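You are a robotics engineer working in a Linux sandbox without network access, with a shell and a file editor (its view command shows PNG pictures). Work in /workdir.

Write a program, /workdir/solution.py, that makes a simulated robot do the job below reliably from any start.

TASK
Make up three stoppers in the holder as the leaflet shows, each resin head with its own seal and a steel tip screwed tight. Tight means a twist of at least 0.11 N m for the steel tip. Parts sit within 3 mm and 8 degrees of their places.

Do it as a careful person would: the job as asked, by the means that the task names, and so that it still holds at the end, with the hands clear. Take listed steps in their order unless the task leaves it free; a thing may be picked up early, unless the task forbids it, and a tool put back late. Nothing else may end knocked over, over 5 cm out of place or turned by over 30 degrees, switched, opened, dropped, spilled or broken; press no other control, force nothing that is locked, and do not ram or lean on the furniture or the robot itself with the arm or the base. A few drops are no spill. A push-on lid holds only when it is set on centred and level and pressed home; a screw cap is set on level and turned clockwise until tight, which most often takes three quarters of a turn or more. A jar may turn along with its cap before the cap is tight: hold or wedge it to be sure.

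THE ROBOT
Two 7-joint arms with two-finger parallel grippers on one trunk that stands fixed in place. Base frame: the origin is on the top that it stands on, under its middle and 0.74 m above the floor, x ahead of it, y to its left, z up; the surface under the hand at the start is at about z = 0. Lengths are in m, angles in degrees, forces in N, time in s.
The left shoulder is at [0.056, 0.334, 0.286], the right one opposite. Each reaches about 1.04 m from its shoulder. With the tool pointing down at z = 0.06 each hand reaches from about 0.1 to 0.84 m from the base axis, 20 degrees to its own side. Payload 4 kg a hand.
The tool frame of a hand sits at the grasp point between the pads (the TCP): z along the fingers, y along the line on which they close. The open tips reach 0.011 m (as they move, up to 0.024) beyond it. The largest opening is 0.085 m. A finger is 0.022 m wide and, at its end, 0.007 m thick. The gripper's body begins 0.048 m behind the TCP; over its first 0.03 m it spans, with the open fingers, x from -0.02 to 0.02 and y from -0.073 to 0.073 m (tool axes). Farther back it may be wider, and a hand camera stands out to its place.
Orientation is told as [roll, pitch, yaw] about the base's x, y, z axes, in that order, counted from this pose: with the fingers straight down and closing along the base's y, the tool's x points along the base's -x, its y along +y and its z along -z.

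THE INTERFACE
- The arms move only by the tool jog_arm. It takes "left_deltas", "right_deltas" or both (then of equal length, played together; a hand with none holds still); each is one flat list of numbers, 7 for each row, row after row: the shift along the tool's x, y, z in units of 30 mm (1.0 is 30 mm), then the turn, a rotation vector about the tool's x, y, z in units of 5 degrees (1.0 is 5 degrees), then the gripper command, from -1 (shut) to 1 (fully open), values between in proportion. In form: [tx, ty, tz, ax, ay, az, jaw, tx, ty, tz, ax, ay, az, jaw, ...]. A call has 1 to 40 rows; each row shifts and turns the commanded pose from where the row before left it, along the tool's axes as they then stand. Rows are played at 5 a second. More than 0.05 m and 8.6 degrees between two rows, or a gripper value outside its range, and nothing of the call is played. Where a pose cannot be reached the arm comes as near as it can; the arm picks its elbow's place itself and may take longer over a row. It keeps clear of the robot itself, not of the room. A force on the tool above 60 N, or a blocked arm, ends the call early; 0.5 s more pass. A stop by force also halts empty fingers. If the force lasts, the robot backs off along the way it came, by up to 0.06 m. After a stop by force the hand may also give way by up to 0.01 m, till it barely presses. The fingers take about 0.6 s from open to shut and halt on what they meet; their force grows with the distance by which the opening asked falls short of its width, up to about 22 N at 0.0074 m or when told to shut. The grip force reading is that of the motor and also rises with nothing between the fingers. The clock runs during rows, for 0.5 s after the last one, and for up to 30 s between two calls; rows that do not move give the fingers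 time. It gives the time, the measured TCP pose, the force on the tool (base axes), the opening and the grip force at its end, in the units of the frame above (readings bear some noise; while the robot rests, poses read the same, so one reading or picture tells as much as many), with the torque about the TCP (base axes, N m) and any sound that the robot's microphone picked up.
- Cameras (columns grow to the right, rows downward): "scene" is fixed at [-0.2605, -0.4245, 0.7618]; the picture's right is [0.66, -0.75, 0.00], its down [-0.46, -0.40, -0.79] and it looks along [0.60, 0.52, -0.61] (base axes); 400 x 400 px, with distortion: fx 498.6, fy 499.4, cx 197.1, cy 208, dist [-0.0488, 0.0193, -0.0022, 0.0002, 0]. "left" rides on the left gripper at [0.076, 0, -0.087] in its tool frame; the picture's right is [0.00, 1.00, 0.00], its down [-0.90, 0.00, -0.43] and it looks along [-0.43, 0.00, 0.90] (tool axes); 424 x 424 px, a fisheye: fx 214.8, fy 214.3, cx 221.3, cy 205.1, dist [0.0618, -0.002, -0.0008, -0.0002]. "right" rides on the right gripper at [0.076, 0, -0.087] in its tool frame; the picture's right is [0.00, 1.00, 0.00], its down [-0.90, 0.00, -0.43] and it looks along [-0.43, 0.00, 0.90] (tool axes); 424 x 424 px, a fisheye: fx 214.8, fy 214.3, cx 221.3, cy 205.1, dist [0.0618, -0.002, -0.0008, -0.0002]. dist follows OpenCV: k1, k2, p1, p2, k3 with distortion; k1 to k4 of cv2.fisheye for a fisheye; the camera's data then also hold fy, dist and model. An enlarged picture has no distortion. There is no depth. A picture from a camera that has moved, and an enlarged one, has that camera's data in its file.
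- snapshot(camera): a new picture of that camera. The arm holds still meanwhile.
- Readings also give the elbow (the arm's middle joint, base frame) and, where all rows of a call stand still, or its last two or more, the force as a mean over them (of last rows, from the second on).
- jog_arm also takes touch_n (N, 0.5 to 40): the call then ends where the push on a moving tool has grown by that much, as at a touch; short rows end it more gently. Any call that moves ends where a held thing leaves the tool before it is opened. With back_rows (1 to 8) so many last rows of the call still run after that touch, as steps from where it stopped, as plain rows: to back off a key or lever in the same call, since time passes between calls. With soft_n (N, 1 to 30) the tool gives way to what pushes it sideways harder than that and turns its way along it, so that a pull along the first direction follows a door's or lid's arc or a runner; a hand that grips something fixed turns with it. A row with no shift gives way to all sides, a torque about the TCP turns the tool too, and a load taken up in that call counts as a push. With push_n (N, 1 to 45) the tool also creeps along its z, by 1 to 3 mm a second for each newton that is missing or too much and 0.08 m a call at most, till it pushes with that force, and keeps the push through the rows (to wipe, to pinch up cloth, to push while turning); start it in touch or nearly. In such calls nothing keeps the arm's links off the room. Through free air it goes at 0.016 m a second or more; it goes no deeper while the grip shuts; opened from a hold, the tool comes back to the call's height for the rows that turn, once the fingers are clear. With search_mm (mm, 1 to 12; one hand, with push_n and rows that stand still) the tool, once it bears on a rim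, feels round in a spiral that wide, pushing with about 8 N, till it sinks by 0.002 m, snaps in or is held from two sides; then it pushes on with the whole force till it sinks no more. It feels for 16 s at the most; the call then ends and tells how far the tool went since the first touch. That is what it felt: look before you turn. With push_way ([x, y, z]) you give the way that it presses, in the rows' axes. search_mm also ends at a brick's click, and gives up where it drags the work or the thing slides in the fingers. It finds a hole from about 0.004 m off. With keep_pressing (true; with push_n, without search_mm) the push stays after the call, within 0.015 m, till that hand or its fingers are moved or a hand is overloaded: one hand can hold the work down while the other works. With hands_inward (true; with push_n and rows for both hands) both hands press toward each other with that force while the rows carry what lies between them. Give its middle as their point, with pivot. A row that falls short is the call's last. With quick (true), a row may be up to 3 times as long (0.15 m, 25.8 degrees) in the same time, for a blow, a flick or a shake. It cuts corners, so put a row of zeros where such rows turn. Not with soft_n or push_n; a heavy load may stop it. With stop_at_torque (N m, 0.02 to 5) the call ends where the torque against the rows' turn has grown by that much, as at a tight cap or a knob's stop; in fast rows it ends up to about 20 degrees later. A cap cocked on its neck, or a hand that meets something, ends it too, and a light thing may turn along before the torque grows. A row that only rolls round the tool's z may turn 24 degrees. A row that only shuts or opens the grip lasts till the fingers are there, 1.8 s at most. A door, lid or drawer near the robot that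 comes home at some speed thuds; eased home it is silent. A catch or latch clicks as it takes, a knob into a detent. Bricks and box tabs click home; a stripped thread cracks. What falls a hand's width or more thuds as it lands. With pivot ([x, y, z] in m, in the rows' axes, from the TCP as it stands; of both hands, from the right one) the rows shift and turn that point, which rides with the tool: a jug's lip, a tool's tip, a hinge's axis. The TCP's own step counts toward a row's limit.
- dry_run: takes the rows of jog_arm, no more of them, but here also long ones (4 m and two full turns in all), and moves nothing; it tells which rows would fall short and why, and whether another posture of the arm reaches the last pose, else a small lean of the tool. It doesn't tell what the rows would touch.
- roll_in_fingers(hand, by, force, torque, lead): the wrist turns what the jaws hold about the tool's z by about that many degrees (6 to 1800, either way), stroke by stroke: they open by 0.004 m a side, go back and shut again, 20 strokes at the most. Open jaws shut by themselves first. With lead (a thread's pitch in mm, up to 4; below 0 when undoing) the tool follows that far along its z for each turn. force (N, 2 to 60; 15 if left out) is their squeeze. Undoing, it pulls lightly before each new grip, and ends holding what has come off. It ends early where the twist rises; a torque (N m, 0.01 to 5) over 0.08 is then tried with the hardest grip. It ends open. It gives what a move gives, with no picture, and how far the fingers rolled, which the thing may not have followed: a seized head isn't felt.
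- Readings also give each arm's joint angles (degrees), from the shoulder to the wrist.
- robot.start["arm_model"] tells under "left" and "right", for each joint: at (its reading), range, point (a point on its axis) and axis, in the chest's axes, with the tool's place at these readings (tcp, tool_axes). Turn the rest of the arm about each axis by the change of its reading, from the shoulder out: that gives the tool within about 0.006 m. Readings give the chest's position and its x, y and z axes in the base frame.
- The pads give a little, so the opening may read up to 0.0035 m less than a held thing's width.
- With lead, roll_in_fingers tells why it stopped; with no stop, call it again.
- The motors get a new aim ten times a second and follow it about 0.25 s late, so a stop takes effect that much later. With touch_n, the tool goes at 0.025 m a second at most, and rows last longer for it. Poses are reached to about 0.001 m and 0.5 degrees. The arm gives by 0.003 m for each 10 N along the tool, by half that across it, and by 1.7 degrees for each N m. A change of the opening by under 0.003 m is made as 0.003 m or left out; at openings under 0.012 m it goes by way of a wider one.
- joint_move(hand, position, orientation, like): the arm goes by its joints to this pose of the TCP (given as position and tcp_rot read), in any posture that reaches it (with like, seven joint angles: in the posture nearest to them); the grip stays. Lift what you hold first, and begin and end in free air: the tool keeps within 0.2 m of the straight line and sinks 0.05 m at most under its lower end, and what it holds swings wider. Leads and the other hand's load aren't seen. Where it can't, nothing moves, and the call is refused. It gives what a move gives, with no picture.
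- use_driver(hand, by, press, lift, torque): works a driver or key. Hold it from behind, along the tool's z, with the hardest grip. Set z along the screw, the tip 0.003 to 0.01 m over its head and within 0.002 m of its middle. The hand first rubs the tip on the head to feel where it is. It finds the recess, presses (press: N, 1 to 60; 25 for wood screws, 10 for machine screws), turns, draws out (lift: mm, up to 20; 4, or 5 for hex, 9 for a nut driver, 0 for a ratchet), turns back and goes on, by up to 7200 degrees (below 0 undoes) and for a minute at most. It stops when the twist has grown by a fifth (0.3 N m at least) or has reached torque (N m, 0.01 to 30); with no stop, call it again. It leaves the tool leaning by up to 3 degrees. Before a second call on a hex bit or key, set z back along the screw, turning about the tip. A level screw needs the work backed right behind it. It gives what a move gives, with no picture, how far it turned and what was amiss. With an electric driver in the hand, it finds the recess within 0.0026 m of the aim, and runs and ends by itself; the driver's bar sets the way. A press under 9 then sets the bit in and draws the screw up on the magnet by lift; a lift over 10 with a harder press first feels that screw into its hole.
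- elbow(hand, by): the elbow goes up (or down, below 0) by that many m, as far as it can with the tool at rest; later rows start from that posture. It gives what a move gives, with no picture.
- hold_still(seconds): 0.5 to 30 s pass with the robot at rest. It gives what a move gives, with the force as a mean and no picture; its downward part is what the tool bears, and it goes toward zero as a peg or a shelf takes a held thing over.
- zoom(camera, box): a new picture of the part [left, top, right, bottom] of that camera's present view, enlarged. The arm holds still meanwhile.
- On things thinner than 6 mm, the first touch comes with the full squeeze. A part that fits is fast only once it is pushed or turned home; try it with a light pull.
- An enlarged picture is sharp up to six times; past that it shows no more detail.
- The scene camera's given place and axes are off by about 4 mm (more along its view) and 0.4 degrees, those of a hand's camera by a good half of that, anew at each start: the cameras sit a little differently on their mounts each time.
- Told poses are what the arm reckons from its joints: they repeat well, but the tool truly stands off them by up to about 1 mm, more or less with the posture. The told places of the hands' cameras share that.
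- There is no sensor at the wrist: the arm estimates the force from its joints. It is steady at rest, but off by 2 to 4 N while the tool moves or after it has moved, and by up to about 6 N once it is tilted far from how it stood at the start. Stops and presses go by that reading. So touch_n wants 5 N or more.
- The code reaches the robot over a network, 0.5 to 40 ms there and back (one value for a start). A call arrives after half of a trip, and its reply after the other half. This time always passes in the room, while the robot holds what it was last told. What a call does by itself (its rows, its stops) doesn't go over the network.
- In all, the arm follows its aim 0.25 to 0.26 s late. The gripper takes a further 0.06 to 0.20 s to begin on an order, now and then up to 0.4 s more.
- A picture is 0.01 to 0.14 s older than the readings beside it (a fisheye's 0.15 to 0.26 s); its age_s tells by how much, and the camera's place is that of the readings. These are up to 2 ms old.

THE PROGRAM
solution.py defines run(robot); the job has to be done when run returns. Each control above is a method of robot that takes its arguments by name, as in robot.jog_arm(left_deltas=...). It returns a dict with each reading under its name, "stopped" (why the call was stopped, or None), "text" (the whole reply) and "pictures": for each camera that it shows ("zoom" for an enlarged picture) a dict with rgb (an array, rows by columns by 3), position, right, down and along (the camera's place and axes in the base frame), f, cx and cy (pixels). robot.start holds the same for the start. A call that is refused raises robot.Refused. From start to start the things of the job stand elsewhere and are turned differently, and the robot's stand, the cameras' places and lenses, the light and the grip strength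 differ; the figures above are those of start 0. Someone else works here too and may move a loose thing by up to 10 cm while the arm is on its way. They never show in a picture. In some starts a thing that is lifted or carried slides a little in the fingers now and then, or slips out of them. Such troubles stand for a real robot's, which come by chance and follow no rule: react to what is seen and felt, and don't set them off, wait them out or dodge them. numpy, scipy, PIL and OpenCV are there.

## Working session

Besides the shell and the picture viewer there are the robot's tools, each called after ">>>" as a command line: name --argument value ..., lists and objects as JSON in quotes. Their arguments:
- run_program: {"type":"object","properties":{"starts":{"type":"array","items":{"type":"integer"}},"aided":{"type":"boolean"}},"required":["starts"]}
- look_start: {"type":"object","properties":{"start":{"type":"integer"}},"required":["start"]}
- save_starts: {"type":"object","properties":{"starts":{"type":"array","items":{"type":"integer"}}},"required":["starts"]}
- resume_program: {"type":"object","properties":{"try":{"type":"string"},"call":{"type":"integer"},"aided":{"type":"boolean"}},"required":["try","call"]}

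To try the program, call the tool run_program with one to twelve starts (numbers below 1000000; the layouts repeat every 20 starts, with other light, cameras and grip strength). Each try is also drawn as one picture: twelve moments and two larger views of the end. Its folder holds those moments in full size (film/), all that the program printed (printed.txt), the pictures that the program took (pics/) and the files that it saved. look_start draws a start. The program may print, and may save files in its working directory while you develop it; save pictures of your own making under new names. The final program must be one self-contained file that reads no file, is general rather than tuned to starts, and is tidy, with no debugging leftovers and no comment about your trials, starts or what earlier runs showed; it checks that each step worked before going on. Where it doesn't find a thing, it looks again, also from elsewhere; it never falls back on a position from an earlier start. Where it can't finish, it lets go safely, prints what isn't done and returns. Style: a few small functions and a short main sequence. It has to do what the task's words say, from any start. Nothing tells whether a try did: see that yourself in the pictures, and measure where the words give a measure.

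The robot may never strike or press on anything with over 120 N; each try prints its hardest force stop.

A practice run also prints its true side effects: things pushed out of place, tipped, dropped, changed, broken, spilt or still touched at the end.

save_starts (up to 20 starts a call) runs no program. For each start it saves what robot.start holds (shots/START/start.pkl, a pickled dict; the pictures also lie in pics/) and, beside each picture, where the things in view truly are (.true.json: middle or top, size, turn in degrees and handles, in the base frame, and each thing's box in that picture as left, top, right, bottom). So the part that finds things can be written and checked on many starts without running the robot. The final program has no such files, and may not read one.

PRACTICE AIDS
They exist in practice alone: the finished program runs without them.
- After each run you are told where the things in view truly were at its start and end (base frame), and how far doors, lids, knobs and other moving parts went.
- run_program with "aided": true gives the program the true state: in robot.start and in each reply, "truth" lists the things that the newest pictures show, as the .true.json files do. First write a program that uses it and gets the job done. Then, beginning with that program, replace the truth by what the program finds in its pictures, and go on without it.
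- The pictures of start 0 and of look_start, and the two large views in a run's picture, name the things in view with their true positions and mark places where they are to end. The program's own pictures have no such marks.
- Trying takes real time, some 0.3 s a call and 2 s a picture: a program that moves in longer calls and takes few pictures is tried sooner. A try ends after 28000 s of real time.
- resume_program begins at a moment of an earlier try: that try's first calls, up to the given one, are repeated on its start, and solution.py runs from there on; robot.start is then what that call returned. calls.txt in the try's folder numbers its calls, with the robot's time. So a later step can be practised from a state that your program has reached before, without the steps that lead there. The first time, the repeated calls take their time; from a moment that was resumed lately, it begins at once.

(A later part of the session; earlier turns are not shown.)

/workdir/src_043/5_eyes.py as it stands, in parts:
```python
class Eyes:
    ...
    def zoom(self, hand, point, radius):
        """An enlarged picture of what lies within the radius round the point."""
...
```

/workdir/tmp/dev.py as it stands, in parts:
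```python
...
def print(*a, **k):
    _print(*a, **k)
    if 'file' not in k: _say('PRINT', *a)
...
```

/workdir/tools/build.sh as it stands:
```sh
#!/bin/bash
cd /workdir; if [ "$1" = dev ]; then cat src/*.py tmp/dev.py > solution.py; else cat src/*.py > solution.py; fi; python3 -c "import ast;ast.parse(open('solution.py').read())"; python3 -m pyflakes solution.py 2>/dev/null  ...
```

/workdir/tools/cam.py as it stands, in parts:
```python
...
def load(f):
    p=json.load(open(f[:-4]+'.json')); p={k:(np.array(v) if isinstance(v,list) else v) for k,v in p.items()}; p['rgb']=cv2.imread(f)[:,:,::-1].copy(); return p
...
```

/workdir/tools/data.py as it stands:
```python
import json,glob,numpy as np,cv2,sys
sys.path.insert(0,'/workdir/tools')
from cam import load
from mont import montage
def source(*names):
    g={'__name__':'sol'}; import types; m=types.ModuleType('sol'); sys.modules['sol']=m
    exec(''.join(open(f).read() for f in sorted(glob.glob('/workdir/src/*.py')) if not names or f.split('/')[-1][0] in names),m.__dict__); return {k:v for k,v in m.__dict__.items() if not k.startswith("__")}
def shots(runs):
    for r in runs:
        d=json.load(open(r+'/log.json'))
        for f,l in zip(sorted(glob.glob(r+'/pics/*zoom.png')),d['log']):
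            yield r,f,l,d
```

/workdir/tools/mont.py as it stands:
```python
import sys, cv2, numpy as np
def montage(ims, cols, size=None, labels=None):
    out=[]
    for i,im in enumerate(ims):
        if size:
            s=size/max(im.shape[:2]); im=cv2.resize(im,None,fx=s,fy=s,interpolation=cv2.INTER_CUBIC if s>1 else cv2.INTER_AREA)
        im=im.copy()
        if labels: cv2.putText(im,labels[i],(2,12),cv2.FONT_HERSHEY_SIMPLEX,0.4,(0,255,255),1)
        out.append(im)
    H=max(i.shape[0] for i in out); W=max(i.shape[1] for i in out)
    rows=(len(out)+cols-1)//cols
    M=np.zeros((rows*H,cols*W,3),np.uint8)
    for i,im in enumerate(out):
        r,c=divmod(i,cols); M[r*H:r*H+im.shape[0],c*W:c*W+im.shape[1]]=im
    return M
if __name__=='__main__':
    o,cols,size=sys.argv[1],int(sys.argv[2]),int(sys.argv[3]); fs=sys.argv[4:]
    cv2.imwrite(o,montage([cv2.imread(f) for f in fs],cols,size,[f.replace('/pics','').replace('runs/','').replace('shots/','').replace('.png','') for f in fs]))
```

```bash
cd /workdir && head -5 runs/043_start35002/calls.txt | cut -c1-300; grep -n -i -E "stop" runs/043_start35002/calls.txt | cut -c1-300 | head; ls runs/043_start35002/pics | head -150 | tr '\n' ' '; ls runs/043_start35002/film
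```

```text
1 0.9 s jog_arm
2 2.8 s jog_arm
3 3.8 s jog_arm
4 4.9 s jog_arm
5 7.9 s joint_move
000_left.json 000_left.png 000_right.json 000_right.png 000_scene.json 000_scene.png 015_zoom.json 015_zoom.png 019_zoom.json 019_zoom.png 024_zoom.json 024_zoom.png 030_zoom.json 030_zoom.png 045_zoom.json 045_zoom.png 052_zoom.json 052_zoom.png 058_zoom.json 058_zoom.png 062_zoom.json 062_zoom.png 063_zoom.json 063_zoom.png 064_zoom.json 064_zoom.png 065_zoom.json 065_zoom.png 066_zoom.json 066_zoom.png 067_zoom.json 067_zoom.png 068_zoom.json 068_zoom.png 072_zoom.json 072_zoom.png 073_zoom.json 073_zoom.png 074_zoom.json 074_zoom.png 079_zoom.json 079_zoom.png 080_zoom.json 080_zoom.png 085_zoom.json 085_zoom.png 086_zoom.json 086_zoom.png 087_zoom.json 087_zoom.png 088_zoom.json 088_zoom.png 089_zoom.json 089_zoom.png 106_zoom.json 106_zoom.png 119_zoom.json 119_zoom.png 124_zoom.json 124_zoom.png 138_zoom.json 138_zoom.png 143_zoom.json 143_zoom.png 155_zoom.json 155_zoom.png 160_zoom.json 160_zoom.png 175_zoom.json 175_zoom.png 176_zoom.json 176_zoom.png 181_zoom.json 181_zoom.png 193_zoom.json 193_zoom.png 206_zoom.json 206_zoom.png 216_zoom.json 216_zoom.png 222_zoom.json 222_zoom.png 233_zoom.json 233_zoom.png 242_zoom.json 242_zoom.png 260_zoom.json 260_zoom.png 285_zoom.json 285_zoom.png 316_zoom.json 316_zoom.png 337_zoom.json 337_zoom.png 348_zoom.json 348_zoom.png 373_zoom.json 373_zoom.png 387_zoom.json 387_zoom.png 393_zoom.json 393_zoom.png 408_zoom.json 408_zoom.png 428_zoom.json 428_zoom.png 450_zoom.json 450_zoom.png 00_0s.png
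01_41s.png
02_67s.png
03_102s.png
04_147s.png
05_209s.png
06_265s.png
07_367s.png
08_508s.png
09_787s.png
10_873s.png
11_1048s.png
```

View /workdir/runs/043_start35002/film.png

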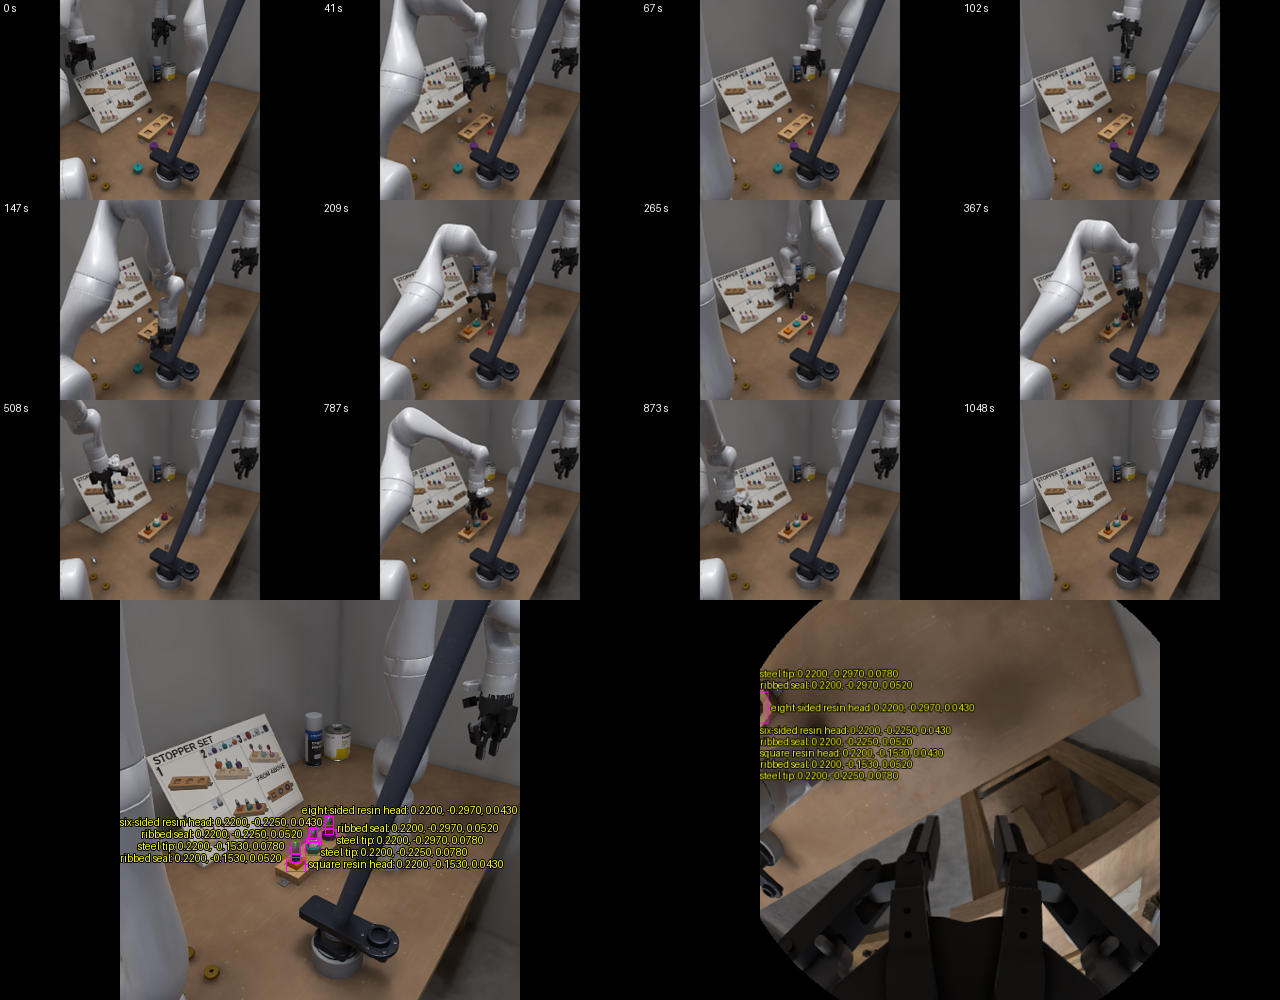

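```bash
cd /workdir && awk '{printf "%s %s %s | ", $1,$2,$4} NR%6==0{print ""}' runs/043_start35002/calls.txt; python3 - <<'E'
import json,glob
for f in sorted(glob.glob('runs/043_start35002/pics/*zoom.json')):
    j=json.load(open(f))
    print(f[-13:-10], [round(x,3) for x in j['position']], [round(x,2) for x in j['along']], j.get('camera'), j.get('time_s'))
E
```

```text
1 0.9 jog_arm | 2 2.8 jog_arm | 3 3.8 jog_arm | 4 4.9 jog_arm | 5 7.9 joint_move | 6 10.9 joint_move | 
7 13.9 joint_move | 8 16.9 joint_move | 9 19.9 joint_move | 10 21.7 joint_move | 11 22.7 hold_still | 12 22.7 zoom | 
13 26.5 joint_move | 14 27.5 hold_still | 15 27.5 zoom | 16 30.8 joint_move | 17 33.9 joint_move | 18 34.9 hold_still | 
19 34.9 zoom | 20 37.9 joint_move | 21 40.7 joint_move | 22 43.5 joint_move | 23 44.5 hold_still | 24 44.5 zoom | 
25 47.9 joint_move | 26 50.7 joint_move | 27 53.5 joint_move | 28 55.8 joint_move | 29 58.3 joint_move | 30 61.1 joint_move | 
31 63.8 joint_move | 32 66.6 joint_move | 33 70.1 joint_move | 34 71.1 hold_still | 35 71.1 zoom | 36 73.8 joint_move | 
37 76.0 joint_move | 38 78.2 joint_move | 39 79.2 hold_still | 40 79.3 zoom | 41 81.4 joint_move | 42 83.5 joint_move | 
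43 85.1 joint_move | 44 86.1 hold_still | 45 86.1 zoom | 46 89.4 joint_move | 47 90.4 hold_still | 48 90.4 zoom | 
49 91.0 zoom | 50 91.7 zoom | 51 92.5 zoom | 52 93.0 zoom | 53 93.6 zoom | 54 94.2 zoom | 
55 96.5 joint_move | 56 97.6 hold_still | 57 97.6 zoom | 58 98.1 zoom | 59 98.9 zoom | 60 101.9 joint_move | 
61 104.4 joint_move | 62 105.4 hold_still | 63 105.4 zoom | 64 105.9 zoom | 65 109.4 joint_move | 66 112.2 joint_move | 
67 113.2 hold_still | 68 113.2 zoom | 69 113.7 zoom | 70 114.4 zoom | 71 115.0 zoom | 72 115.6 zoom | 
73 118.8 joint_move | 74 121.3 joint_move | 75 123.7 joint_move | 76 126.7 joint_move | 77 129.4 joint_move | 78 131.7 joint_move | 
79 134.0 joint_move | 80 136.3 joint_move | 81 138.7 joint_move | 82 140.9 joint_move | 83 140.9 dry_run | 84 142.1 jog_arm | 
85 142.1 zoom | 86 146.8 jog_arm | 87 148.2 jog_arm | 88 150.3 jog_arm | 89 151.8 joint_move | 90 153.2 joint_move | 
91 154.3 joint_move | 92 154.3 dry_run | 93 158.3 jog_arm | 94 159.3 jog_arm | 95 161.0 jog_arm | 96 161.0 zoom | 
97 163.2 joint_move | 98 165.8 joint_move | 99 165.8 dry_run | 100 166.7 jog_arm | 101 166.7 zoom | 102 172.1 jog_arm | 
103 173.2 jog_arm | 104 175.3 jog_arm | 105 177.3 joint_move | 106 179.0 joint_move | 107 179.0 dry_run | 108 183.3 jog_arm | 
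109 184.6 jog_arm | 110 185.5 jog_arm | 111 187.3 jog_arm | 112 187.3 zoom | 113 189.2 joint_move | 114 191.6 joint_move | 
115 191.6 dry_run | 116 192.3 jog_arm | 117 192.3 zoom | 118 197.2 jog_arm | 119 198.8 jog_arm | 120 200.9 jog_arm | 
121 202.5 joint_move | 122 204.8 joint_move | 123 204.8 dry_run | 124 208.9 jog_arm | 125 209.8 jog_arm | 126 211.7 jog_arm | 
127 211.7 zoom | 128 214.9 joint_move | 129 217.0 joint_move | 130 217.0 dry_run | 131 218.1 jog_arm | 132 218.1 zoom | 
133 223.0 joint_move | 134 226.1 joint_move | 135 229.5 joint_move | 136 232.3 joint_move | 137 235.4 joint_move | 138 238.5 joint_move | 
139 241.8 joint_move | 140 245.7 joint_move | 141 248.8 joint_move | 142 251.6 joint_move | 143 252.6 hold_still | 144 252.6 zoom | 
145 252.9 zoom | 146 256.6 joint_move | 147 258.7 joint_move | 148 258.7 dry_run | 149 259.8 jog_arm | 150 259.8 zoom | 
151 264.6 jog_arm | 152 265.6 jog_arm | 153 267.7 jog_arm | 154 269.6 joint_move | 155 271.6 joint_move | 156 271.6 dry_run | 
157 276.8 jog_arm | 158 277.7 jog_arm | 159 280.0 jog_arm | 160 280.1 zoom | 161 284.0 joint_move | 162 286.4 joint_move | 
163 289.6 joint_move | 164 292.2 joint_move | 165 295.6 joint_move | 166 297.7 joint_move | 167 299.6 joint_move | 168 302.2 joint_move | 
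169 304.9 joint_move | 170 304.9 dry_run | 171 305.6 jog_arm | 172 305.7 zoom | 173 310.5 jog_arm | 174 311.8 jog_arm | 
175 313.9 jog_arm | 176 315.9 joint_move | 177 315.9 dry_run | 178 321.0 jog_arm | 179 322.5 jog_arm | 180 324.8 jog_arm | 
181 324.8 zoom | 182 326.9 joint_move | 183 329.6 joint_move | 184 329.6 dry_run | 185 330.3 jog_arm | 186 330.3 zoom | 
187 335.0 jog_arm | 188 336.1 jog_arm | 189 338.2 jog_arm | 190 339.5 joint_move | 191 341.6 joint_move | 192 341.6 dry_run | 
193 347.0 jog_arm | 194 348.9 jog_arm | 195 351.2 jog_arm | 196 351.2 zoom | 197 354.3 joint_move | 198 357.5 joint_move | 
199 360.6 joint_move | 200 363.8 joint_move | 201 366.5 joint_move | 202 366.5 dry_run | 203 367.8 jog_arm | 204 367.8 zoom | 
205 372.5 jog_arm | 206 373.6 jog_arm | 207 375.7 jog_arm | 208 378.2 joint_move | 209 380.0 joint_move | 210 380.0 dry_run | 
211 384.9 jog_arm | 212 386.0 jog_arm | 213 386.9 jog_arm | 214 389.0 jog_arm | 215 393.0 joint_move | 216 395.7 joint_move | 
217 397.0 joint_move | 218 399.9 joint_move | 219 399.9 dry_run | 220 400.8 jog_arm | 221 400.8 zoom | 222 403.5 joint_move | 
223 405.8 joint_move | 224 408.1 joint_move | 225 410.4 joint_move | 226 412.9 joint_move | 227 414.9 joint_move | 228 416.9 joint_move | 
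229 419.8 joint_move | 230 422.2 joint_move | 231 424.7 joint_move | 232 426.8 joint_move | 233 429.0 joint_move | 234 431.0 joint_move | 
235 434.3 joint_move | 236 437.9 joint_move | 237 440.6 joint_move | 238 443.3 joint_move | 239 445.4 joint_move | 240 447.4 joint_move | 
241 447.4 dry_run | 242 448.6 jog_arm | 243 448.6 zoom | 244 453.4 jog_arm | 245 454.5 jog_arm | 246 456.6 jog_arm | 
247 460.9 joint_move | 248 463.4 joint_move | 249 465.7 joint_move | 250 468.1 joint_move | 251 470.4 joint_move | 252 472.7 joint_move | 
253 474.9 joint_move | 254 477.1 joint_move | 255 477.2 dry_run | 256 481.9 jog_arm | 257 482.9 jog_arm | 258 483.8 jog_arm | 
259 485.9 jog_arm | 260 488.2 joint_move | 261 490.9 joint_move | 262 493.7 joint_move | 263 496.2 joint_move | 264 498.3 joint_move | 
265 501.1 joint_move | 266 504.2 joint_move | 267 507.6 joint_move | 268 510.1 joint_move | 269 510.1 dry_run | 270 510.8 jog_arm | 
271 510.8 zoom | 272 515.7 jog_arm | 273 516.8 jog_arm | 274 519.0 jog_arm | 275 520.2 joint_move | 276 521.4 joint_move | 
277 521.4 dry_run | 278 524.9 jog_arm | 279 526.2 jog_arm | 280 527.0 jog_arm | 281 527.9 jog_arm | 282 587.1 roll_in_fingers | 
283 624.2 roll_in_fingers | 284 624.9 jog_arm | 285 625.8 jog_arm | 286 626.7 jog_arm | 287 633.6 roll_in_fingers | 288 634.8 jog_arm | 
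289 636.5 jog_arm | 290 636.5 zoom | 291 641.6 joint_move | 292 644.5 joint_move | 293 647.6 joint_move | 294 650.0 joint_move | 
295 652.3 joint_move | 296 655.3 joint_move | 297 658.2 joint_move | 298 658.2 dry_run | 299 659.2 jog_arm | 300 659.2 zoom | 
301 664.1 jog_arm | 302 665.2 jog_arm | 303 667.3 jog_arm | 304 671.8 joint_move | 305 674.9 joint_move | 306 677.2 joint_move | 
307 679.5 joint_move | 308 679.5 dry_run | 309 684.4 jog_arm | 310 685.4 jog_arm | 311 686.3 jog_arm | 312 688.4 jog_arm | 
313 691.0 joint_move | 314 693.4 joint_move | 315 696.0 joint_move | 316 698.5 joint_move | 317 700.9 joint_move | 318 703.2 joint_move | 
319 705.3 joint_move | 320 707.2 joint_move | 321 709.3 joint_move | 322 709.3 dry_run | 323 710.0 jog_arm | 324 710.0 zoom | 
325 715.0 jog_arm | 326 716.1 jog_arm | 327 718.3 jog_arm | 328 720.6 joint_move | 329 722.0 joint_move | 330 722.0 dry_run | 
331 725.9 jog_arm | 332 787.1 roll_in_fingers | 333 813.4 roll_in_fingers | 334 820.0 roll_in_fingers | 335 821.2 jog_arm | 336 822.9 jog_arm | 
337 822.9 zoom | 338 825.5 joint_move | 339 828.0 joint_move | 340 828.0 dry_run | 341 828.7 jog_arm | 342 828.7 zoom | 
343 834.0 jog_arm | 344 835.1 jog_arm | 345 837.3 jog_arm | 346 839.7 joint_move | 347 839.7 dry_run | 348 844.7 jog_arm | 
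349 845.7 jog_arm | 350 846.6 jog_arm | 351 848.7 jog_arm | 352 852.5 joint_move | 353 854.7 joint_move | 354 856.9 joint_move | 
355 856.9 dry_run | 356 857.9 jog_arm | 357 857.9 zoom | 358 862.8 jog_arm | 359 863.7 jog_arm | 360 865.8 jog_arm | 
361 870.6 joint_move | 362 872.8 joint_move | 363 875.5 joint_move | 364 877.5 joint_move | 365 878.3 joint_move | 366 878.3 dry_run | 
367 883.1 jog_arm | 368 884.2 jog_arm | 369 885.1 jog_arm | 370 887.2 jog_arm | 371 888.5 joint_move | 372 890.4 joint_move | 
373 892.6 joint_move | 374 892.6 dry_run | 375 893.8 jog_arm | 376 893.8 zoom | 377 898.6 jog_arm | 378 899.7 jog_arm | 
379 901.8 jog_arm | 380 903.2 joint_move | 381 905.6 joint_move | 382 907.2 joint_move | 383 907.2 dry_run | 384 910.7 jog_arm | 
385 912.1 jog_arm | 386 912.8 jog_arm | 387 913.7 jog_arm | 388 973.9 roll_in_fingers | 389 1023.8 roll_in_fingers | 390 1025.0 jog_arm | 
391 1025.9 jog_arm | 392 1026.8 jog_arm | 393 1033.4 roll_in_fingers | 394 1034.6 jog_arm | 395 1036.5 jog_arm | 396 1036.5 zoom | 
397 1039.7 joint_move | 398 1042.2 joint_move | 399 1045.1 joint_move | 400 1048.0 joint_move | 015 [0.216, -0.101, 0.538] [0.46, 0.0, -0.89] None None
019 [0.22, -0.228, 0.306] [0.26, 0.0, -0.96] None None
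024 [0.219, -0.229, 0.305] [-0.0, 0.27, -0.96] None None
030 [0.27, -0.201, 0.3] [-0.4, -0.23, -0.89] None None
045 [0.22, -0.229, 0.305] [0.23, -0.14, -0.96] None None
052 [0.221, -0.226, 0.305] [-0.0, 0.27, -0.96] None None
058 [0.219, -0.229, 0.306] [-0.0, -0.26, -0.96] None None
062 [0.27, -0.226, 0.48] [-0.0, -0.27, -0.96] None None
063 [0.27, -0.226, 0.48] [-0.0, -0.27, -0.96] None None
064 [0.27, -0.226, 0.48] [-0.0, -0.27, -0.96] None None
065 [0.27, -0.226, 0.48] [-0.0, -0.27, -0.96] None None
066 [0.27, -0.226, 0.48] [-0.0, -0.27, -0.96] None None
067 [0.27, -0.226, 0.48] [-0.0, -0.27, -0.96] None None
068 [0.27, -0.226, 0.48] [-0.0, -0.27, -0.96] None None
072 [0.095, -0.1, 0.481] [0.13, -0.23, -0.96] None None
073 [0.095, -0.1, 0.481] [0.13, -0.23, -0.96] None None
074 [0.095, -0.1, 0.481] [0.13, -0.23, -0.96] None None
079 [0.218, -0.475, 0.48] [-0.24, 0.13, -0.96] None None
080 [0.218, -0.475, 0.48] [-0.24, 0.14, -0.96] None None
085 [0.345, 0.075, 0.481] [0.14, -0.23, -0.96] None None
086 [0.345, 0.075, 0.481] [0.13, -0.23, -0.96] None None
087 [0.345, 0.075, 0.481] [0.13, -0.23, -0.96] None None
088 [0.345, 0.075, 0.481] [0.13, -0.23, -0.96] None None
089 [0.345, 0.075, 0.481] [0.13, -0.23, -0.96] None None
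106 [0.123, -0.142, 0.184] [-0.3, 0.31, -0.9] None None
119 [0.293, -0.155, 0.186] [-0.43, -0.0, -0.9] None None
124 [0.213, 0.032, 0.162] [-0.65, 0.05, -0.76] None None
138 [0.303, -0.178, 0.166] [-0.56, -0.33, -0.76] None None
143 [0.215, -0.082, 0.183] [-0.42, -0.11, -0.9] None None
155 [0.273, -0.245, 0.185] [-0.3, -0.31, -0.9] None None
160 [0.368, -0.239, 0.154] [-0.17, -0.62, -0.76] None None
175 [0.294, -0.352, 0.42] [-0.23, -0.13, -0.96] None None
176 [0.294, -0.352, 0.42] [-0.23, -0.13, -0.96] None None
181 [0.43, -0.323, 0.175] [-0.3, -0.3, -0.9] None None
193 [0.256, -0.087, 0.22] [-0.21, -0.37, -0.9] None None
206 [0.259, -0.241, 0.174] [0.42, 0.11, -0.9] None None
216 [0.144, -0.226, 0.217] [0.43, 0.01, -0.9] None None
222 [0.09, -0.15, 0.153] [0.32, -0.56, -0.76] None None
233 [0.172, -0.214, 0.2] [0.32, -0.56, -0.76] None None
242 [0.249, -0.305, 0.157] [-0.57, 0.06, -0.82] None None
260 [-0.032, -0.167, 0.117] [0.85, -0.0, -0.52] None None
285 [0.03, -0.193, 0.185] [0.58, 0.29, -0.76] None None
316 [0.024, -0.143, 0.172] [0.43, 0.04, -0.9] None None
337 [0.146, -0.173, 0.217] [0.42, 0.1, -0.9] None None
348 [0.361, -0.522, 0.118] [-0.7, 0.48, -0.52] None None
373 [0.371, -0.361, 0.173] [-0.35, 0.25, -0.9] None None
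387 [0.152, -0.19, 0.218] [0.38, -0.2, -0.91] None None
393 [0.231, 0.131, 0.171] [0.41, -0.11, -0.9] None None
408 [0.152, -0.017, 0.124] [0.82, 0.0, -0.57] None None
428 [0.115, 0.015, 0.172] [0.25, -0.35, -0.9] None None
450 [0.165, -0.353, 0.217] [0.31, 0.31, -0.9] None None
```

```bash
cd /workdir; cat tools/fake.py | head -150
```

```text
"""offline planner test: python3 tools/fake.py seed starts..."""
import os,sys,pickle,time,json,glob; sys.path.insert(0,'/workdir/tools')
import numpy as np
from data import source
source(); import sol
from sol import *
def layout(s):
    T={}
    for f in glob.glob(f'/workdir/shots/{s}/pics/*.true.json'):
        d=json.load(open(f)); d=d if isinstance(d,list) else d.get('things',d)
        for t in d: T[(t['name'],tuple(round(x,3) for x in t['centre'][:2]))]=t
    return list(T.values())
class Fake:
    class Refused(Exception): pass
    def __init__(s,n):
        s.start=pickle.load(open(f'/workdir/shots/{n}/start.pkl','rb')); s.arms={h:Arm(s.start,h) for h in HANDS}
        s.q={h:np.radians(s.start[h+'_joint angles']) for h in HANDS}; s.w={h:0.085 for h in HANDS}; s.n=0; s.width=0.02; s.short=0
    def reply(s,stopped=None):
        s.n+=1; r={'stopped':stopped,'text':''}
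        for h in HANDS:
            tcp,tool,_,_=s.arms[h].forward(s.q[h][None])
            r[h+'_position']=tcp[0]; r[h+'_tcp_rot']=Rotation.from_matrix(tool[0]@FINGERS_DOWN).as_euler('xyz',degrees=True); r[h+'_joint angles']=np.degrees(s.q[h]); r[h+'_gripper_width']=s.w[h]; r[h+'_force']=[0,0,0]
        return r
    def joint_move(s,hand,position,orientation,like): s.q[hand]=np.radians(like); return s.reply()
    def play(s,k):
        h='left' if 'left_deltas' in k else 'right'; q=s.q[h][None]; tcp,tool,_,_=s.arms[h].forward(q); tcp,tool=tcp[0],tool[0]; ok=True
        for r in np.reshape(k[h+'_deltas'],(-1,7)):
            tcp=tcp+tool@r[:3]*0.03; tool=tool@Rotation.from_rotvec(r[3:6]*5,degrees=True).as_matrix(); q,o=s.arms[h].follow(q,tcp[None],tool[None]); ok&=o[0]
        return h,q[0],ok,(r[6]+1)/2*0.085
    def jog_arm(s,**k):
        h,q,ok,w=s.play(k); s.q[h]=q; s.w[h]=w if w>0.001 else s.width; s.short+=not ok; return s.reply()
    def dry_run(s,**k): return {'text':'ok' if s.play(k)[2] else 'fall short'}
    def hold_still(s,seconds): return s.reply()
    def roll_in_fingers(s,hand,**k): s.w[hand]=0.03; return {**s.reply('rose to the torque'),'fingers rolled':1000}
def trial(n,seed,verbose=False,shuffle=0.0):
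    rng=np.random.default_rng(seed*100+n); T=layout(n); robot=Fake(n); job=Job(robot); room=job.room
    fb=[t for t in T if t['name']=='funnel block']; c=np.array(fb[0]['centre'][:2])-[0.12,0.435] if fb else np.array([0.22,-0.225])
    room.holder=Holder(np.r_[c,0],0.0); L=[t for t in T if t['name']=='leaflet'][0]; ly=(L['yaw']+45)%90-45
    room.leaflet=Leaflet(np.r_[L['centre'][:2],0]-turn('z',ly)@[0.0965,0,0],ly)
    seals=list(rng.permutation(3)); parts=[]
    for t in T:
        p=np.r_[t['centre'][:2],0]
        if 'resin head' in t['name']: parts.append(Part([h for h in HEADS if h.name[:3]==t['name'][:3]][0],p,t['yaw']))
        elif 'seal' in t['name']: parts.append(Part(SEALS[seals.pop()],p))
        elif t['name']=='steel tip': parts.append(Part(TIP,p).turned(rng.uniform(0,360),t['tilt']-90))
    for k in seals: parts.append(Part(SEALS[k],np.array([0.02,-0.087,0])))
    room.loose=parts
    if shuffle:
        for i,p in enumerate(parts):
            for _ in range(50):
                a=rng.uniform(0,6.3); q=p.moved(rng.uniform(0.03,shuffle)*np.array([np.cos(a),np.sin(a),0])); m=q.middle[None]; r=q.bounds[0][2]+0.012
                if min(room.things_distance(m,[p])[0],room.holder.distance(m)[0],room.leaflet.distance(m)[0],job.body.trunk_distance(m)[0])>r and m[0,0]>-0.04: parts[i]=q; break
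    costs=[]; og=job.body.go_to
    def go(plans):
        p=og(plans); costs.append(p.cost); return p
    job.body.go_to=go
    log=[]; takes=[0]
    def ident(pic,point,kinds,*a,**k):
        takes[0]+=1; p=min(room.loose,key=lambda p:np.linalg.norm((p.middle-point)[:2])); robot.width=p.kind.width; return p
    sol.identify=ident; job.eyes.zoom=lambda *a:None; job.eyes.confirm=lambda *a:True
    def search(*a,**k):
        for p in parts:
            if p.kind in room.missing() and p not in room.loose and not any(p is t for t in taken): room.loose.append(p)
    taken=[]; parts=list(parts); job.eyes.search=search
    old=job.take
    def take(part,*a):
        r=old(part,*a); taken.append(part); return r
    job.take=take
    oldp=job.put_down
    def put(*a):
        oldp(*a); p=room.loose[-1]; parts.append(p); log.append(f"{p.kind.name[:5]}>{'L' if p.lying else 'U'}{np.round(p.foot[:2]*100).astype(int).tolist()}")
    job.put_down=put
    sol.print=lambda *a:log.append(' '.join(a)); t0=time.process_time()
    for h in HANDS:
        x,y,z=job.body.pose(h)[0]; job.body.jog(h,np.array([0.32,y,0.35]),step=0.03)
    ok=True
    try:
        for step in range(3):
            for index in range(3): job.add(step,index)
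    except (Failed,Unfinished) as e: ok=False; log.append('STOP '+str(e))
    job.withdraw()
    if os.environ.get("C"): print(np.round(costs,1).tolist())
    bad=[l for l in log if 'Trying' in l or 'STOP' in l]
    print(n,seed,'ok ' if ok else 'BAD','takes',takes[0],'calls',robot.n,'short',robot.short,f'cpu {time.process_time()-t0:.0f}',(log if verbose else list(dict.fromkeys(bad))),flush=True)
    return job
if __name__=='__main__':
    import os
    for n in (map(int,sys.argv[2:]) if sys.argv[2:] else range(20)): trial(n,int(sys.argv[1]),os.environ.get('V'),float(os.environ.get('S',0)))
```

```bash
cd /workdir && cat > solution.py <<'E'
import pickle
def run(robot):
    print(robot.start.get("text"))
    pickle.dump(robot.start, open("state.pkl", "wb"))
    for camera in ("scene", "right", "left"):
        robot.snapshot(camera=camera)
E
cat runs/043_start33008/printed.txt; wc -l runs/043_start33008/calls.txt; ls runs/043_start33008/pics | wc -l
```

```text
Trying again: the fingers met something beside the steel tip.
Trying again: the fingers did not close on the steel tip.
Trying again: the fingers did not close on the steel tip.
Trying again: the fingers met something beside the steel tip.
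Trying again: the fingers did not close on the steel tip.
Trying again: the fingers met something beside the steel tip.
Trying again: the fingers did not close on the steel tip.
Trying again: the fingers met something beside the steel tip.
Trying again: the fingers did not close on the steel tip.
Trying again: no posture reaches the place.
All three stoppers are made up.
1956 runs/043_start33008/calls.txt
902
```

>>> resume_program --try "043_start35002" --call 224

```text
start 35002: the program ran to its end; ended at 408 s after 3 calls; force stops 0; side effects: none; picture: runs/044_start35002/film.png
truly, at the start (base frame, m): square resin head middle [0.072, -0.088, 0.028], turned 134.0 degrees; ribbed seal middle [0.345, -0.332, 0.011], turned -35.0 degrees; six-sided resin head middle [0.12, 0.04, 0.028], turned 116.0 degrees; ribbed seal middle [0.335, -0.221, 0.011], turned 122.0 degrees; eight-sided resin head middle [0.144, -0.1, 0.028], turned -120.0 degrees; ribbed seal middle [0.14, -0.232, 0.011], turned 65.0 degrees; steel tip middle [0.268, -0.458, 0.009], turned -32.0 degrees; steel tip middle [0.299, 0.115, 0.009], turned -145.0 degrees; steel tip middle [0.163, -0.291, 0.009], turned -165.0 degrees; leaflet middle [0.515, -0.238, 0.133], turned -90.0 degrees; lid middle [0.565, -0.705, 0.173], turned -115.0 degrees; spray can middle [0.565, -0.705, 0.089], turned -115.0 degrees; gloss paint tin middle [0.535, -0.825, 0.059], turned -80.0 degrees; pouring funnel middle [0.34, 0.21, 0.027], turned 90.0 degrees
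truly, at the end (base frame, m): square resin head middle [0.22, -0.153, 0.043], turned -180.0 degrees; ribbed seal middle [0.22, -0.153, 0.052], turned -27.0 degrees; six-sided resin head middle [0.22, -0.225, 0.043], turned 150.0 degrees; ribbed seal middle [0.219, -0.225, 0.052], turned 107.0 degrees; eight-sided resin head middle [0.22, -0.297, 0.043], turned -90.0 degrees; ribbed seal middle [0.22, -0.298, 0.052], turned 64.0 degrees; steel tip middle [0.268, -0.458, 0.009], turned -32.0 degrees; steel tip middle [0.299, 0.115, 0.009], turned -145.0 degrees; steel tip middle [0.086, -0.167, 0.009], turned -104.0 degrees; pouring funnel middle [0.34, 0.21, 0.027], turned 90.0 degrees; funnel block middle [0.34, 0.21, 0.01], turned -90.0 degrees; locating dome middle [0.375, 0.29, 0.009], turned 90.0 degrees; locating dome middle [0.32, 0.29, 0.009], turned 90.0 degrees; locating dome middle [0.375, 0.345, 0.009], turned 90.0 degrees; ball stopper pattern middle [0.245, 0.245, 0.022], turned -90.0 degrees; locating dome middle [0.32, 0.345, 0.009], turned 90.0 degrees
time_s: 408.1
left_position: [0.4116, 0.2297, 0.3793]
left_tcp_rot: [-16.8, -20.9, 80.2]
left_force: [0.0, -4.0, -1.1]
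left_wrist_torque: [0.56, 0.01, 0.37]
left_gripper_width: 0.0324
left_grip_force: 0.0
left_joint angles: [6.7, 0.9, -30.9, 98.4, 27.2, 76.3, 59.8]
left_elbow: [0.0641, 0.3361, 0.7071]
right_position: [-0.0762, -0.5688, 0.2637]
right_tcp_rot: [4.7, -0.1, 150.3]
right_force: [1.4, -0.5, -1.0]
right_wrist_torque: [0.12, 0.31, -0.2]
right_gripper_width: 0.0336
right_grip_force: 0.0
right_joint angles: [-115.5, -4.9, 3.9, 119.9, 0.5, 60.2, 89.5]
right_elbow: [0.07, -0.2958, 0.705]
chest position: [-0.0, -0.0002, 0.2859]
chest axes: [[1.0, 0.0, 0.0], [0.0, 1.0, 0.0], [0.0, 0.0, 1.0]]
```

```bash
cd /workdir; tools/build.sh; cat src_043/*.py | diff - solution.py && echo restored; ls runs/044_start35002 runs/044_start35002/pics; cat runs/044_start35002/printed.txt; tail -8 runs/044_start35002/calls.txt
```

```text
restored
runs/044_start35002:
calls.txt
film
film.png
pics
printed.txt
solution.py
state.pkl

runs/044_start35002/pics:
266_scene.json
266_scene.png
267_right.json
267_right.png
268_left.json
268_left.png
time_s: 408.1
left_position: [0.4116, 0.2297, 0.3793]
left_tcp_rot: [-16.8, -20.9, 80.2]
left_force: [0.0, -4.0, -1.1]
left_wrist_torque: [0.56, 0.01, 0.37]
left_gripper_width: 0.0324
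left_grip_force: 0.0
left_joint angles: [6.7, 0.9, -30.9, 98.4, 27.2, 76.3, 59.8]
left_elbow: [0.0641, 0.3361, 0.7071]
right_position: [-0.0762, -0.5688, 0.2637]
right_tcp_rot: [4.7, -0.1, 150.3]
right_force: [1.4, -0.5, -1.0]
right_wrist_torque: [0.12, 0.31, -0.2]
right_gripper_width: 0.0336
right_grip_force: 0.0
right_joint angles: [-115.5, -4.9, 3.9, 119.9, 0.5, 60.2, 89.5]
right_elbow: [0.07, -0.2958, 0.705]
chest position: [-0.0, -0.0002, 0.2859]
chest axes: [[1.0, 0.0, 0.0], [0.0, 1.0, 0.0], [0.0, 0.0, 1.0]]
220 400.8 s jog_arm
221 400.8 s zoom
222 403.5 s joint_move
223 405.8 s joint_move
224 408.1 s joint_move
225 408.2 s snapshot
226 408.2 s snapshot
227 408.2 s snapshot
```

```bash
cd /workdir && cat tools/cam.py | head -20; cat tools/data.py; cat tools/build.sh; cat tmp/dev.py; sed -n 1,40p src/4_vision.py; cat runs/043_start35002/pics/260_zoom.json | head -c 900
```

```text
import numpy as np, cv2, json
def load(f):
    p=json.load(open(f[:-4]+'.json')); p={k:(np.array(v) if isinstance(v,list) else v) for k,v in p.items()}; p['rgb']=cv2.imread(f)[:,:,::-1].copy(); return p
def project(p,X):
    q=(np.asarray(X,float)-p['position'])@np.array([p['right'],p['down'],p['along']]).T
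    x,y,z=q[...,0],q[...,1],q[...,2]; r=np.hypot(x,y)+1e-12
    if p.get('model')=='fisheye':
        t=np.arctan2(r,z); k=p['dist']; s=t*(1+k[0]*t**2+k[1]*t**4+k[2]*t**6+k[3]*t**8)/r; a,b=x*s,y*s
    else:
        z=np.maximum(z,1e-6); a,b=x/z,y/z
        if 'dist' in p:
            k=p['dist']; r2=a*a+b*b; g=1+k[0]*r2+k[1]*r2*r2
            a,b=a*g+2*k[2]*a*b+k[3]*(r2+2*a*a),b*g+k[2]*(r2+2*b*b)+2*k[3]*a*b
    return np.stack([p['cx']+p['f']*a,p['cy']+p.get('fy',p['f'])*b],-1)
def rect(p,x0,x1,y0,y1,res,z=0):
    X,Y=np.meshgrid(np.arange(x1,x0,-res),np.arange(y1,y0,-res),indexing='ij')
    uv=project(p,np.stack([X,Y,X*0+z],-1)).astype(np.float32)
    return cv2.remap(p['rgb'],uv[...,0],uv[...,1],cv2.INTER_LINEAR)
import json,glob,numpy as np,cv2,sys
sys.path.insert(0,'/workdir/tools')
from cam import load
from mont import montage
def source(*names):
    g={'__name__':'sol'}; import types; m=types.ModuleType('sol'); sys.modules['sol']=m
    exec(''.join(open(f).read() for f in sorted(glob.glob('/workdir/src/*.py')) if not names or f.split('/')[-1][0] in names),m.__dict__); return {k:v for k,v in m.__dict__.items() if not k.startswith("__")}
def shots(runs):
    for r in runs:
        d=json.load(open(r+'/log.json'))
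        for f,l in zip(sorted(glob.glob(r+'/pics/*zoom.png')),d['log']):
            yield r,f,l,d
#!/bin/bash
cd /workdir; if [ "$1" = dev ]; then cat src/*.py tmp/dev.py > solution.py; else cat src/*.py > solution.py; fi; python3 -c "import ast;ast.parse(open('solution.py').read())"; python3 -m pyflakes solution.py 2>/dev/null | head


import time, json, traceback
_log = open('log.txt', 'w', buffering=1)
_state = {'n': 0, 'body': None}
def _say(*a): print(f"[{_state['n']}]", *a, file=_log)
def _mm(v): return np.round(np.asarray(v, float) * 1000, 1).tolist()
def _part(p): return None if p is None else f"{p.kind.name} {_mm(p.middle)} yaw {p.yaw:.0f} pitch {p.pitch}"
_print = print
def print(*a, **k):
    _print(*a, **k)
    if 'file' not in k: _say('PRINT', *a)
class _Proxy:
    def __init__(s, r): s.r, s.start, s.Refused = r, r.start, r.Refused
    def __getattr__(s, name):
        def f(**k):
            _state['n'] += 1
            try: rep = getattr(s.r, name)(**k)
            except s.Refused as e:
                _say(name, 'REFUSED', str(e)[:300], k.get('hand'), np.round(k.get('like', 0)).tolist(), 'from', _state['last'].get(f"{k.get('hand')}_joint angles")); raise
            if 'time_s' in rep: _state['last'] = rep
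            hand = k.get('hand') or k.get('camera') or ('left' if 'left_deltas' in k else 'right')
            opts = {a: b for a, b in k.items() if a in ('touch_n', 'push_n', 'search_mm', 'by', 'torque')}
            if name == 'dry_run':
                if 'every row' not in rep['text']: _say(name, rep['text'][:300])
            elif name != 'zoom' and name != 'hold_still':
                _say(name, hand, opts or '', f"t={rep['time_s']:.0f}", _mm(rep[hand + '_position']), [round(x) for x in rep[hand + '_tcp_rot']], 'w', round(rep[hand + '_gripper_width'] * 1000, 1), 'F', rep[hand + '_force'], (rep['stopped'] or '')[:150], rep.get('sound') or '')
                if name == 'roll_in_fingers' or 'search_mm' in k: _say('   ', ' | '.join(l for l in rep['text'].split('\n') if not l.startswith(('left_', 'right_', 'chest', 'time_s')))[:600], rep[hand + '_joint angles'])
            if name == 'zoom': _state['truth'] = rep.get('truth'); _state['zoom'] = (_state['n'], hand); _state['z'] = _state.get('z', -1) + 1
            return rep
        return f
def _wrap(owner, name, show):
    old = owner[name] if isinstance(owner, dict) else getattr(owner, name)
    def new(*a, **k):
        t = time.process_time(); out = old(*a, **k); line = show(out, *a, **k)
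        if line: _say(name.upper(), line, f'cpu {time.process_time() - t:.1f}')
        return out
    owner.__setitem__(name, new) if isinstance(owner, dict) else setattr(owner, name, new)
_records = []
def _ident(out, picture, point, kinds, least, **k):
    T = [t for t in _state.get('truth') or [] if np.hypot(*(np.array(t['centre']) - point)[:2]) < 0.03]
    _records.append(dict(zoom=_state['z'], call=_state['zoom'][0], eye=picture.eye.tolist(), point=np.asarray(point).tolist(), kinds=[x.name for x in kinds], out=_part(out), truth=T))
    return f"at {_mm(point)} -> {_part(out)} " + (f'score {likeness(picture, *refine(picture, out)):.2f} ' if out else '') + ' '.join(f"TRUE {t['name']} {_mm(t['centre'])} {t['yaw']} {t['tilt']}" for t in T)
_wrap(globals(), 'identify', _ident)
_wrap(globals(), 'measure_holder', lambda o, *a: f'{_mm(o[0].foot)} {o[0].yaw:.2f} {o[1]:.2f}')
_wrap(Eyes, 'survey', lambda o, e: f'{e.room.holder} {e.room.leaflet}')
_wrap(Eyes, 'calibrate', lambda o, e: f'{_mm(e.room.holder.foot)} {e.room.holder.yaw:.2f} {[_mm(x) for x in e.offset.values()]}')
_wrap(Eyes, 'scan', lambda o, e, p, d, l: f'{_mm(p)} {d} missing {[k.name for k in e.room.missing()]} others {len(e.room.others)}')
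_wrap(Eyes, 'search_holder', lambda o, e, k, l: f'{k.name} {l} -> {_part(o)} TRUE ' + str([(t['name'][:9], _mm(t['centre']), t['tilt']) for t in _state.get('truth') or [] if k.name.split()[-1] in t['name']]))
_wrap(Job, 'insert', lambda o, j, i: f'{_part(o)} aim {_mm(carry(j.held[1], j.held[2], o, 0).place)}')
_wrap(Job, 'put_down', lambda o, j, *p: f'{_part(j.room.loose[-1])} tilt {np.degrees(np.arcsin(j.held[2].axes[2,0])):.0f}')
_wrap(Job, 'add', lambda o, j, k, i: f'DONE {STOPPERS[i][k].name} {i}')
_old_confirm = Eyes.confirm
def _confirm(e, hand, part):
    z = e.zoom
    def zoom(*a):
        pic = z(*a); seen, score = refine(pic, part); _say('CONFIRM', part.kind.name, _mm(seen.foot - part.foot), f'{score:.2f} tint {tint_error(pic, seen):.2f}')
        _records.append(dict(zoom=_state['z'], call=_state['zoom'][0], eye=pic.eye.tolist(), point=part.foot.tolist(), kinds=[part.kind.name], out='confirm', yaw=float(part.yaw))); return pic
    e.zoom = zoom
    try: return _old_confirm(e, hand, part)
    finally: del e.zoom
Eyes.confirm = _confirm
_run = run
def run(robot):
    try: _run(_Proxy(robot))
    finally: json.dump(_records, open('records.json', 'w')); _say('cpu', time.process_time())
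class Picture:
    """An enlarged picture with its camera; pixels are complex numbers, column + 1j * row."""

    def __init__(self, data, offset):
        self.axes = np.array([data["right"], data["down"], data["along"]])
        self.eye = data["position"] + offset @ self.axes
        self.f, self.centre = data["f"], complex(data["cx"], data["cy"])
        red, green, blue = cv2.split(np.log(np.float32(data["rgb"]) + 8))
        self.colour = cv2.merge([(red + green + blue) / 3, red - green, blue - green])
        self.fields = {}

    def pixel(self, points, shifts=None):
        """Where the points show; with shifts, one row of pixels for each shift."""
        seen = (points - self.eye) @ self.axes.T
        across, depth = seen[..., 0] + 1j * seen[..., 1], seen[..., 2]
        if shifts is not None:
            x, y, z = (shifts @ self.axes.T).T[..., None]
            across, depth = across + (x + 1j * y), depth + z
        return self.centre + across * (self.f / np.maximum(depth, 1e-3))

    def point(self, pixel, height):
        """Where the pixel's line of sight is at this height."""
        slope = (pixel - self.centre) / self.f
        ray = np.array([slope.real, slope.imag, 1.0]) @ self.axes
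        return self.eye + ray * (height - self.eye[2]) / ray[2]

    def scale(self, point):
        """Pixels to the metre at this point."""
        return self.f / ((point - self.eye) @ self.axes[2])

    def shows(self, points, border=0):
        pixels, (rows, columns) = self.pixel(points), self.colour.shape[:2]
        return np.minimum.reduce([pixels.real, pixels.imag, columns - pixels.real, rows - pixels.imag]) > border

    def outline(self, corners):
        """The strokes, as pairs of corners, that bound a convex body in this picture."""
        pixels = self.pixel(corners)
        ends = corners[cv2.convexHull(np.float32(np.c_[pixels.real, pixels.imag]), returnPoints=False).ravel()]
        return np.stack([ends, np.roll(ends, -1, axis=0)], 1)

{"position": [-0.0317, -0.1667, 0.117], "right": [0.0035, 1.0, 0.0031], "down": [0.5228, -0.0044, 0.8524], "along": [0.8524, -0.0014, -0.5229], "f": 695.2, "cx": 205.3, "cy": 364.9, "age_s": 0.227}
```

```bash
cd /workdir && python3 tools/mont.py tmp/m.png 4 320 runs/043_start35002/pics/{260,285,316,080,086,087,088,089}_zoom.png runs/044_start35002/pics/26{6_scene,7_right,8_left}.png runs/043_start35002/film/08_508s.png
```

```text
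(no output)
```

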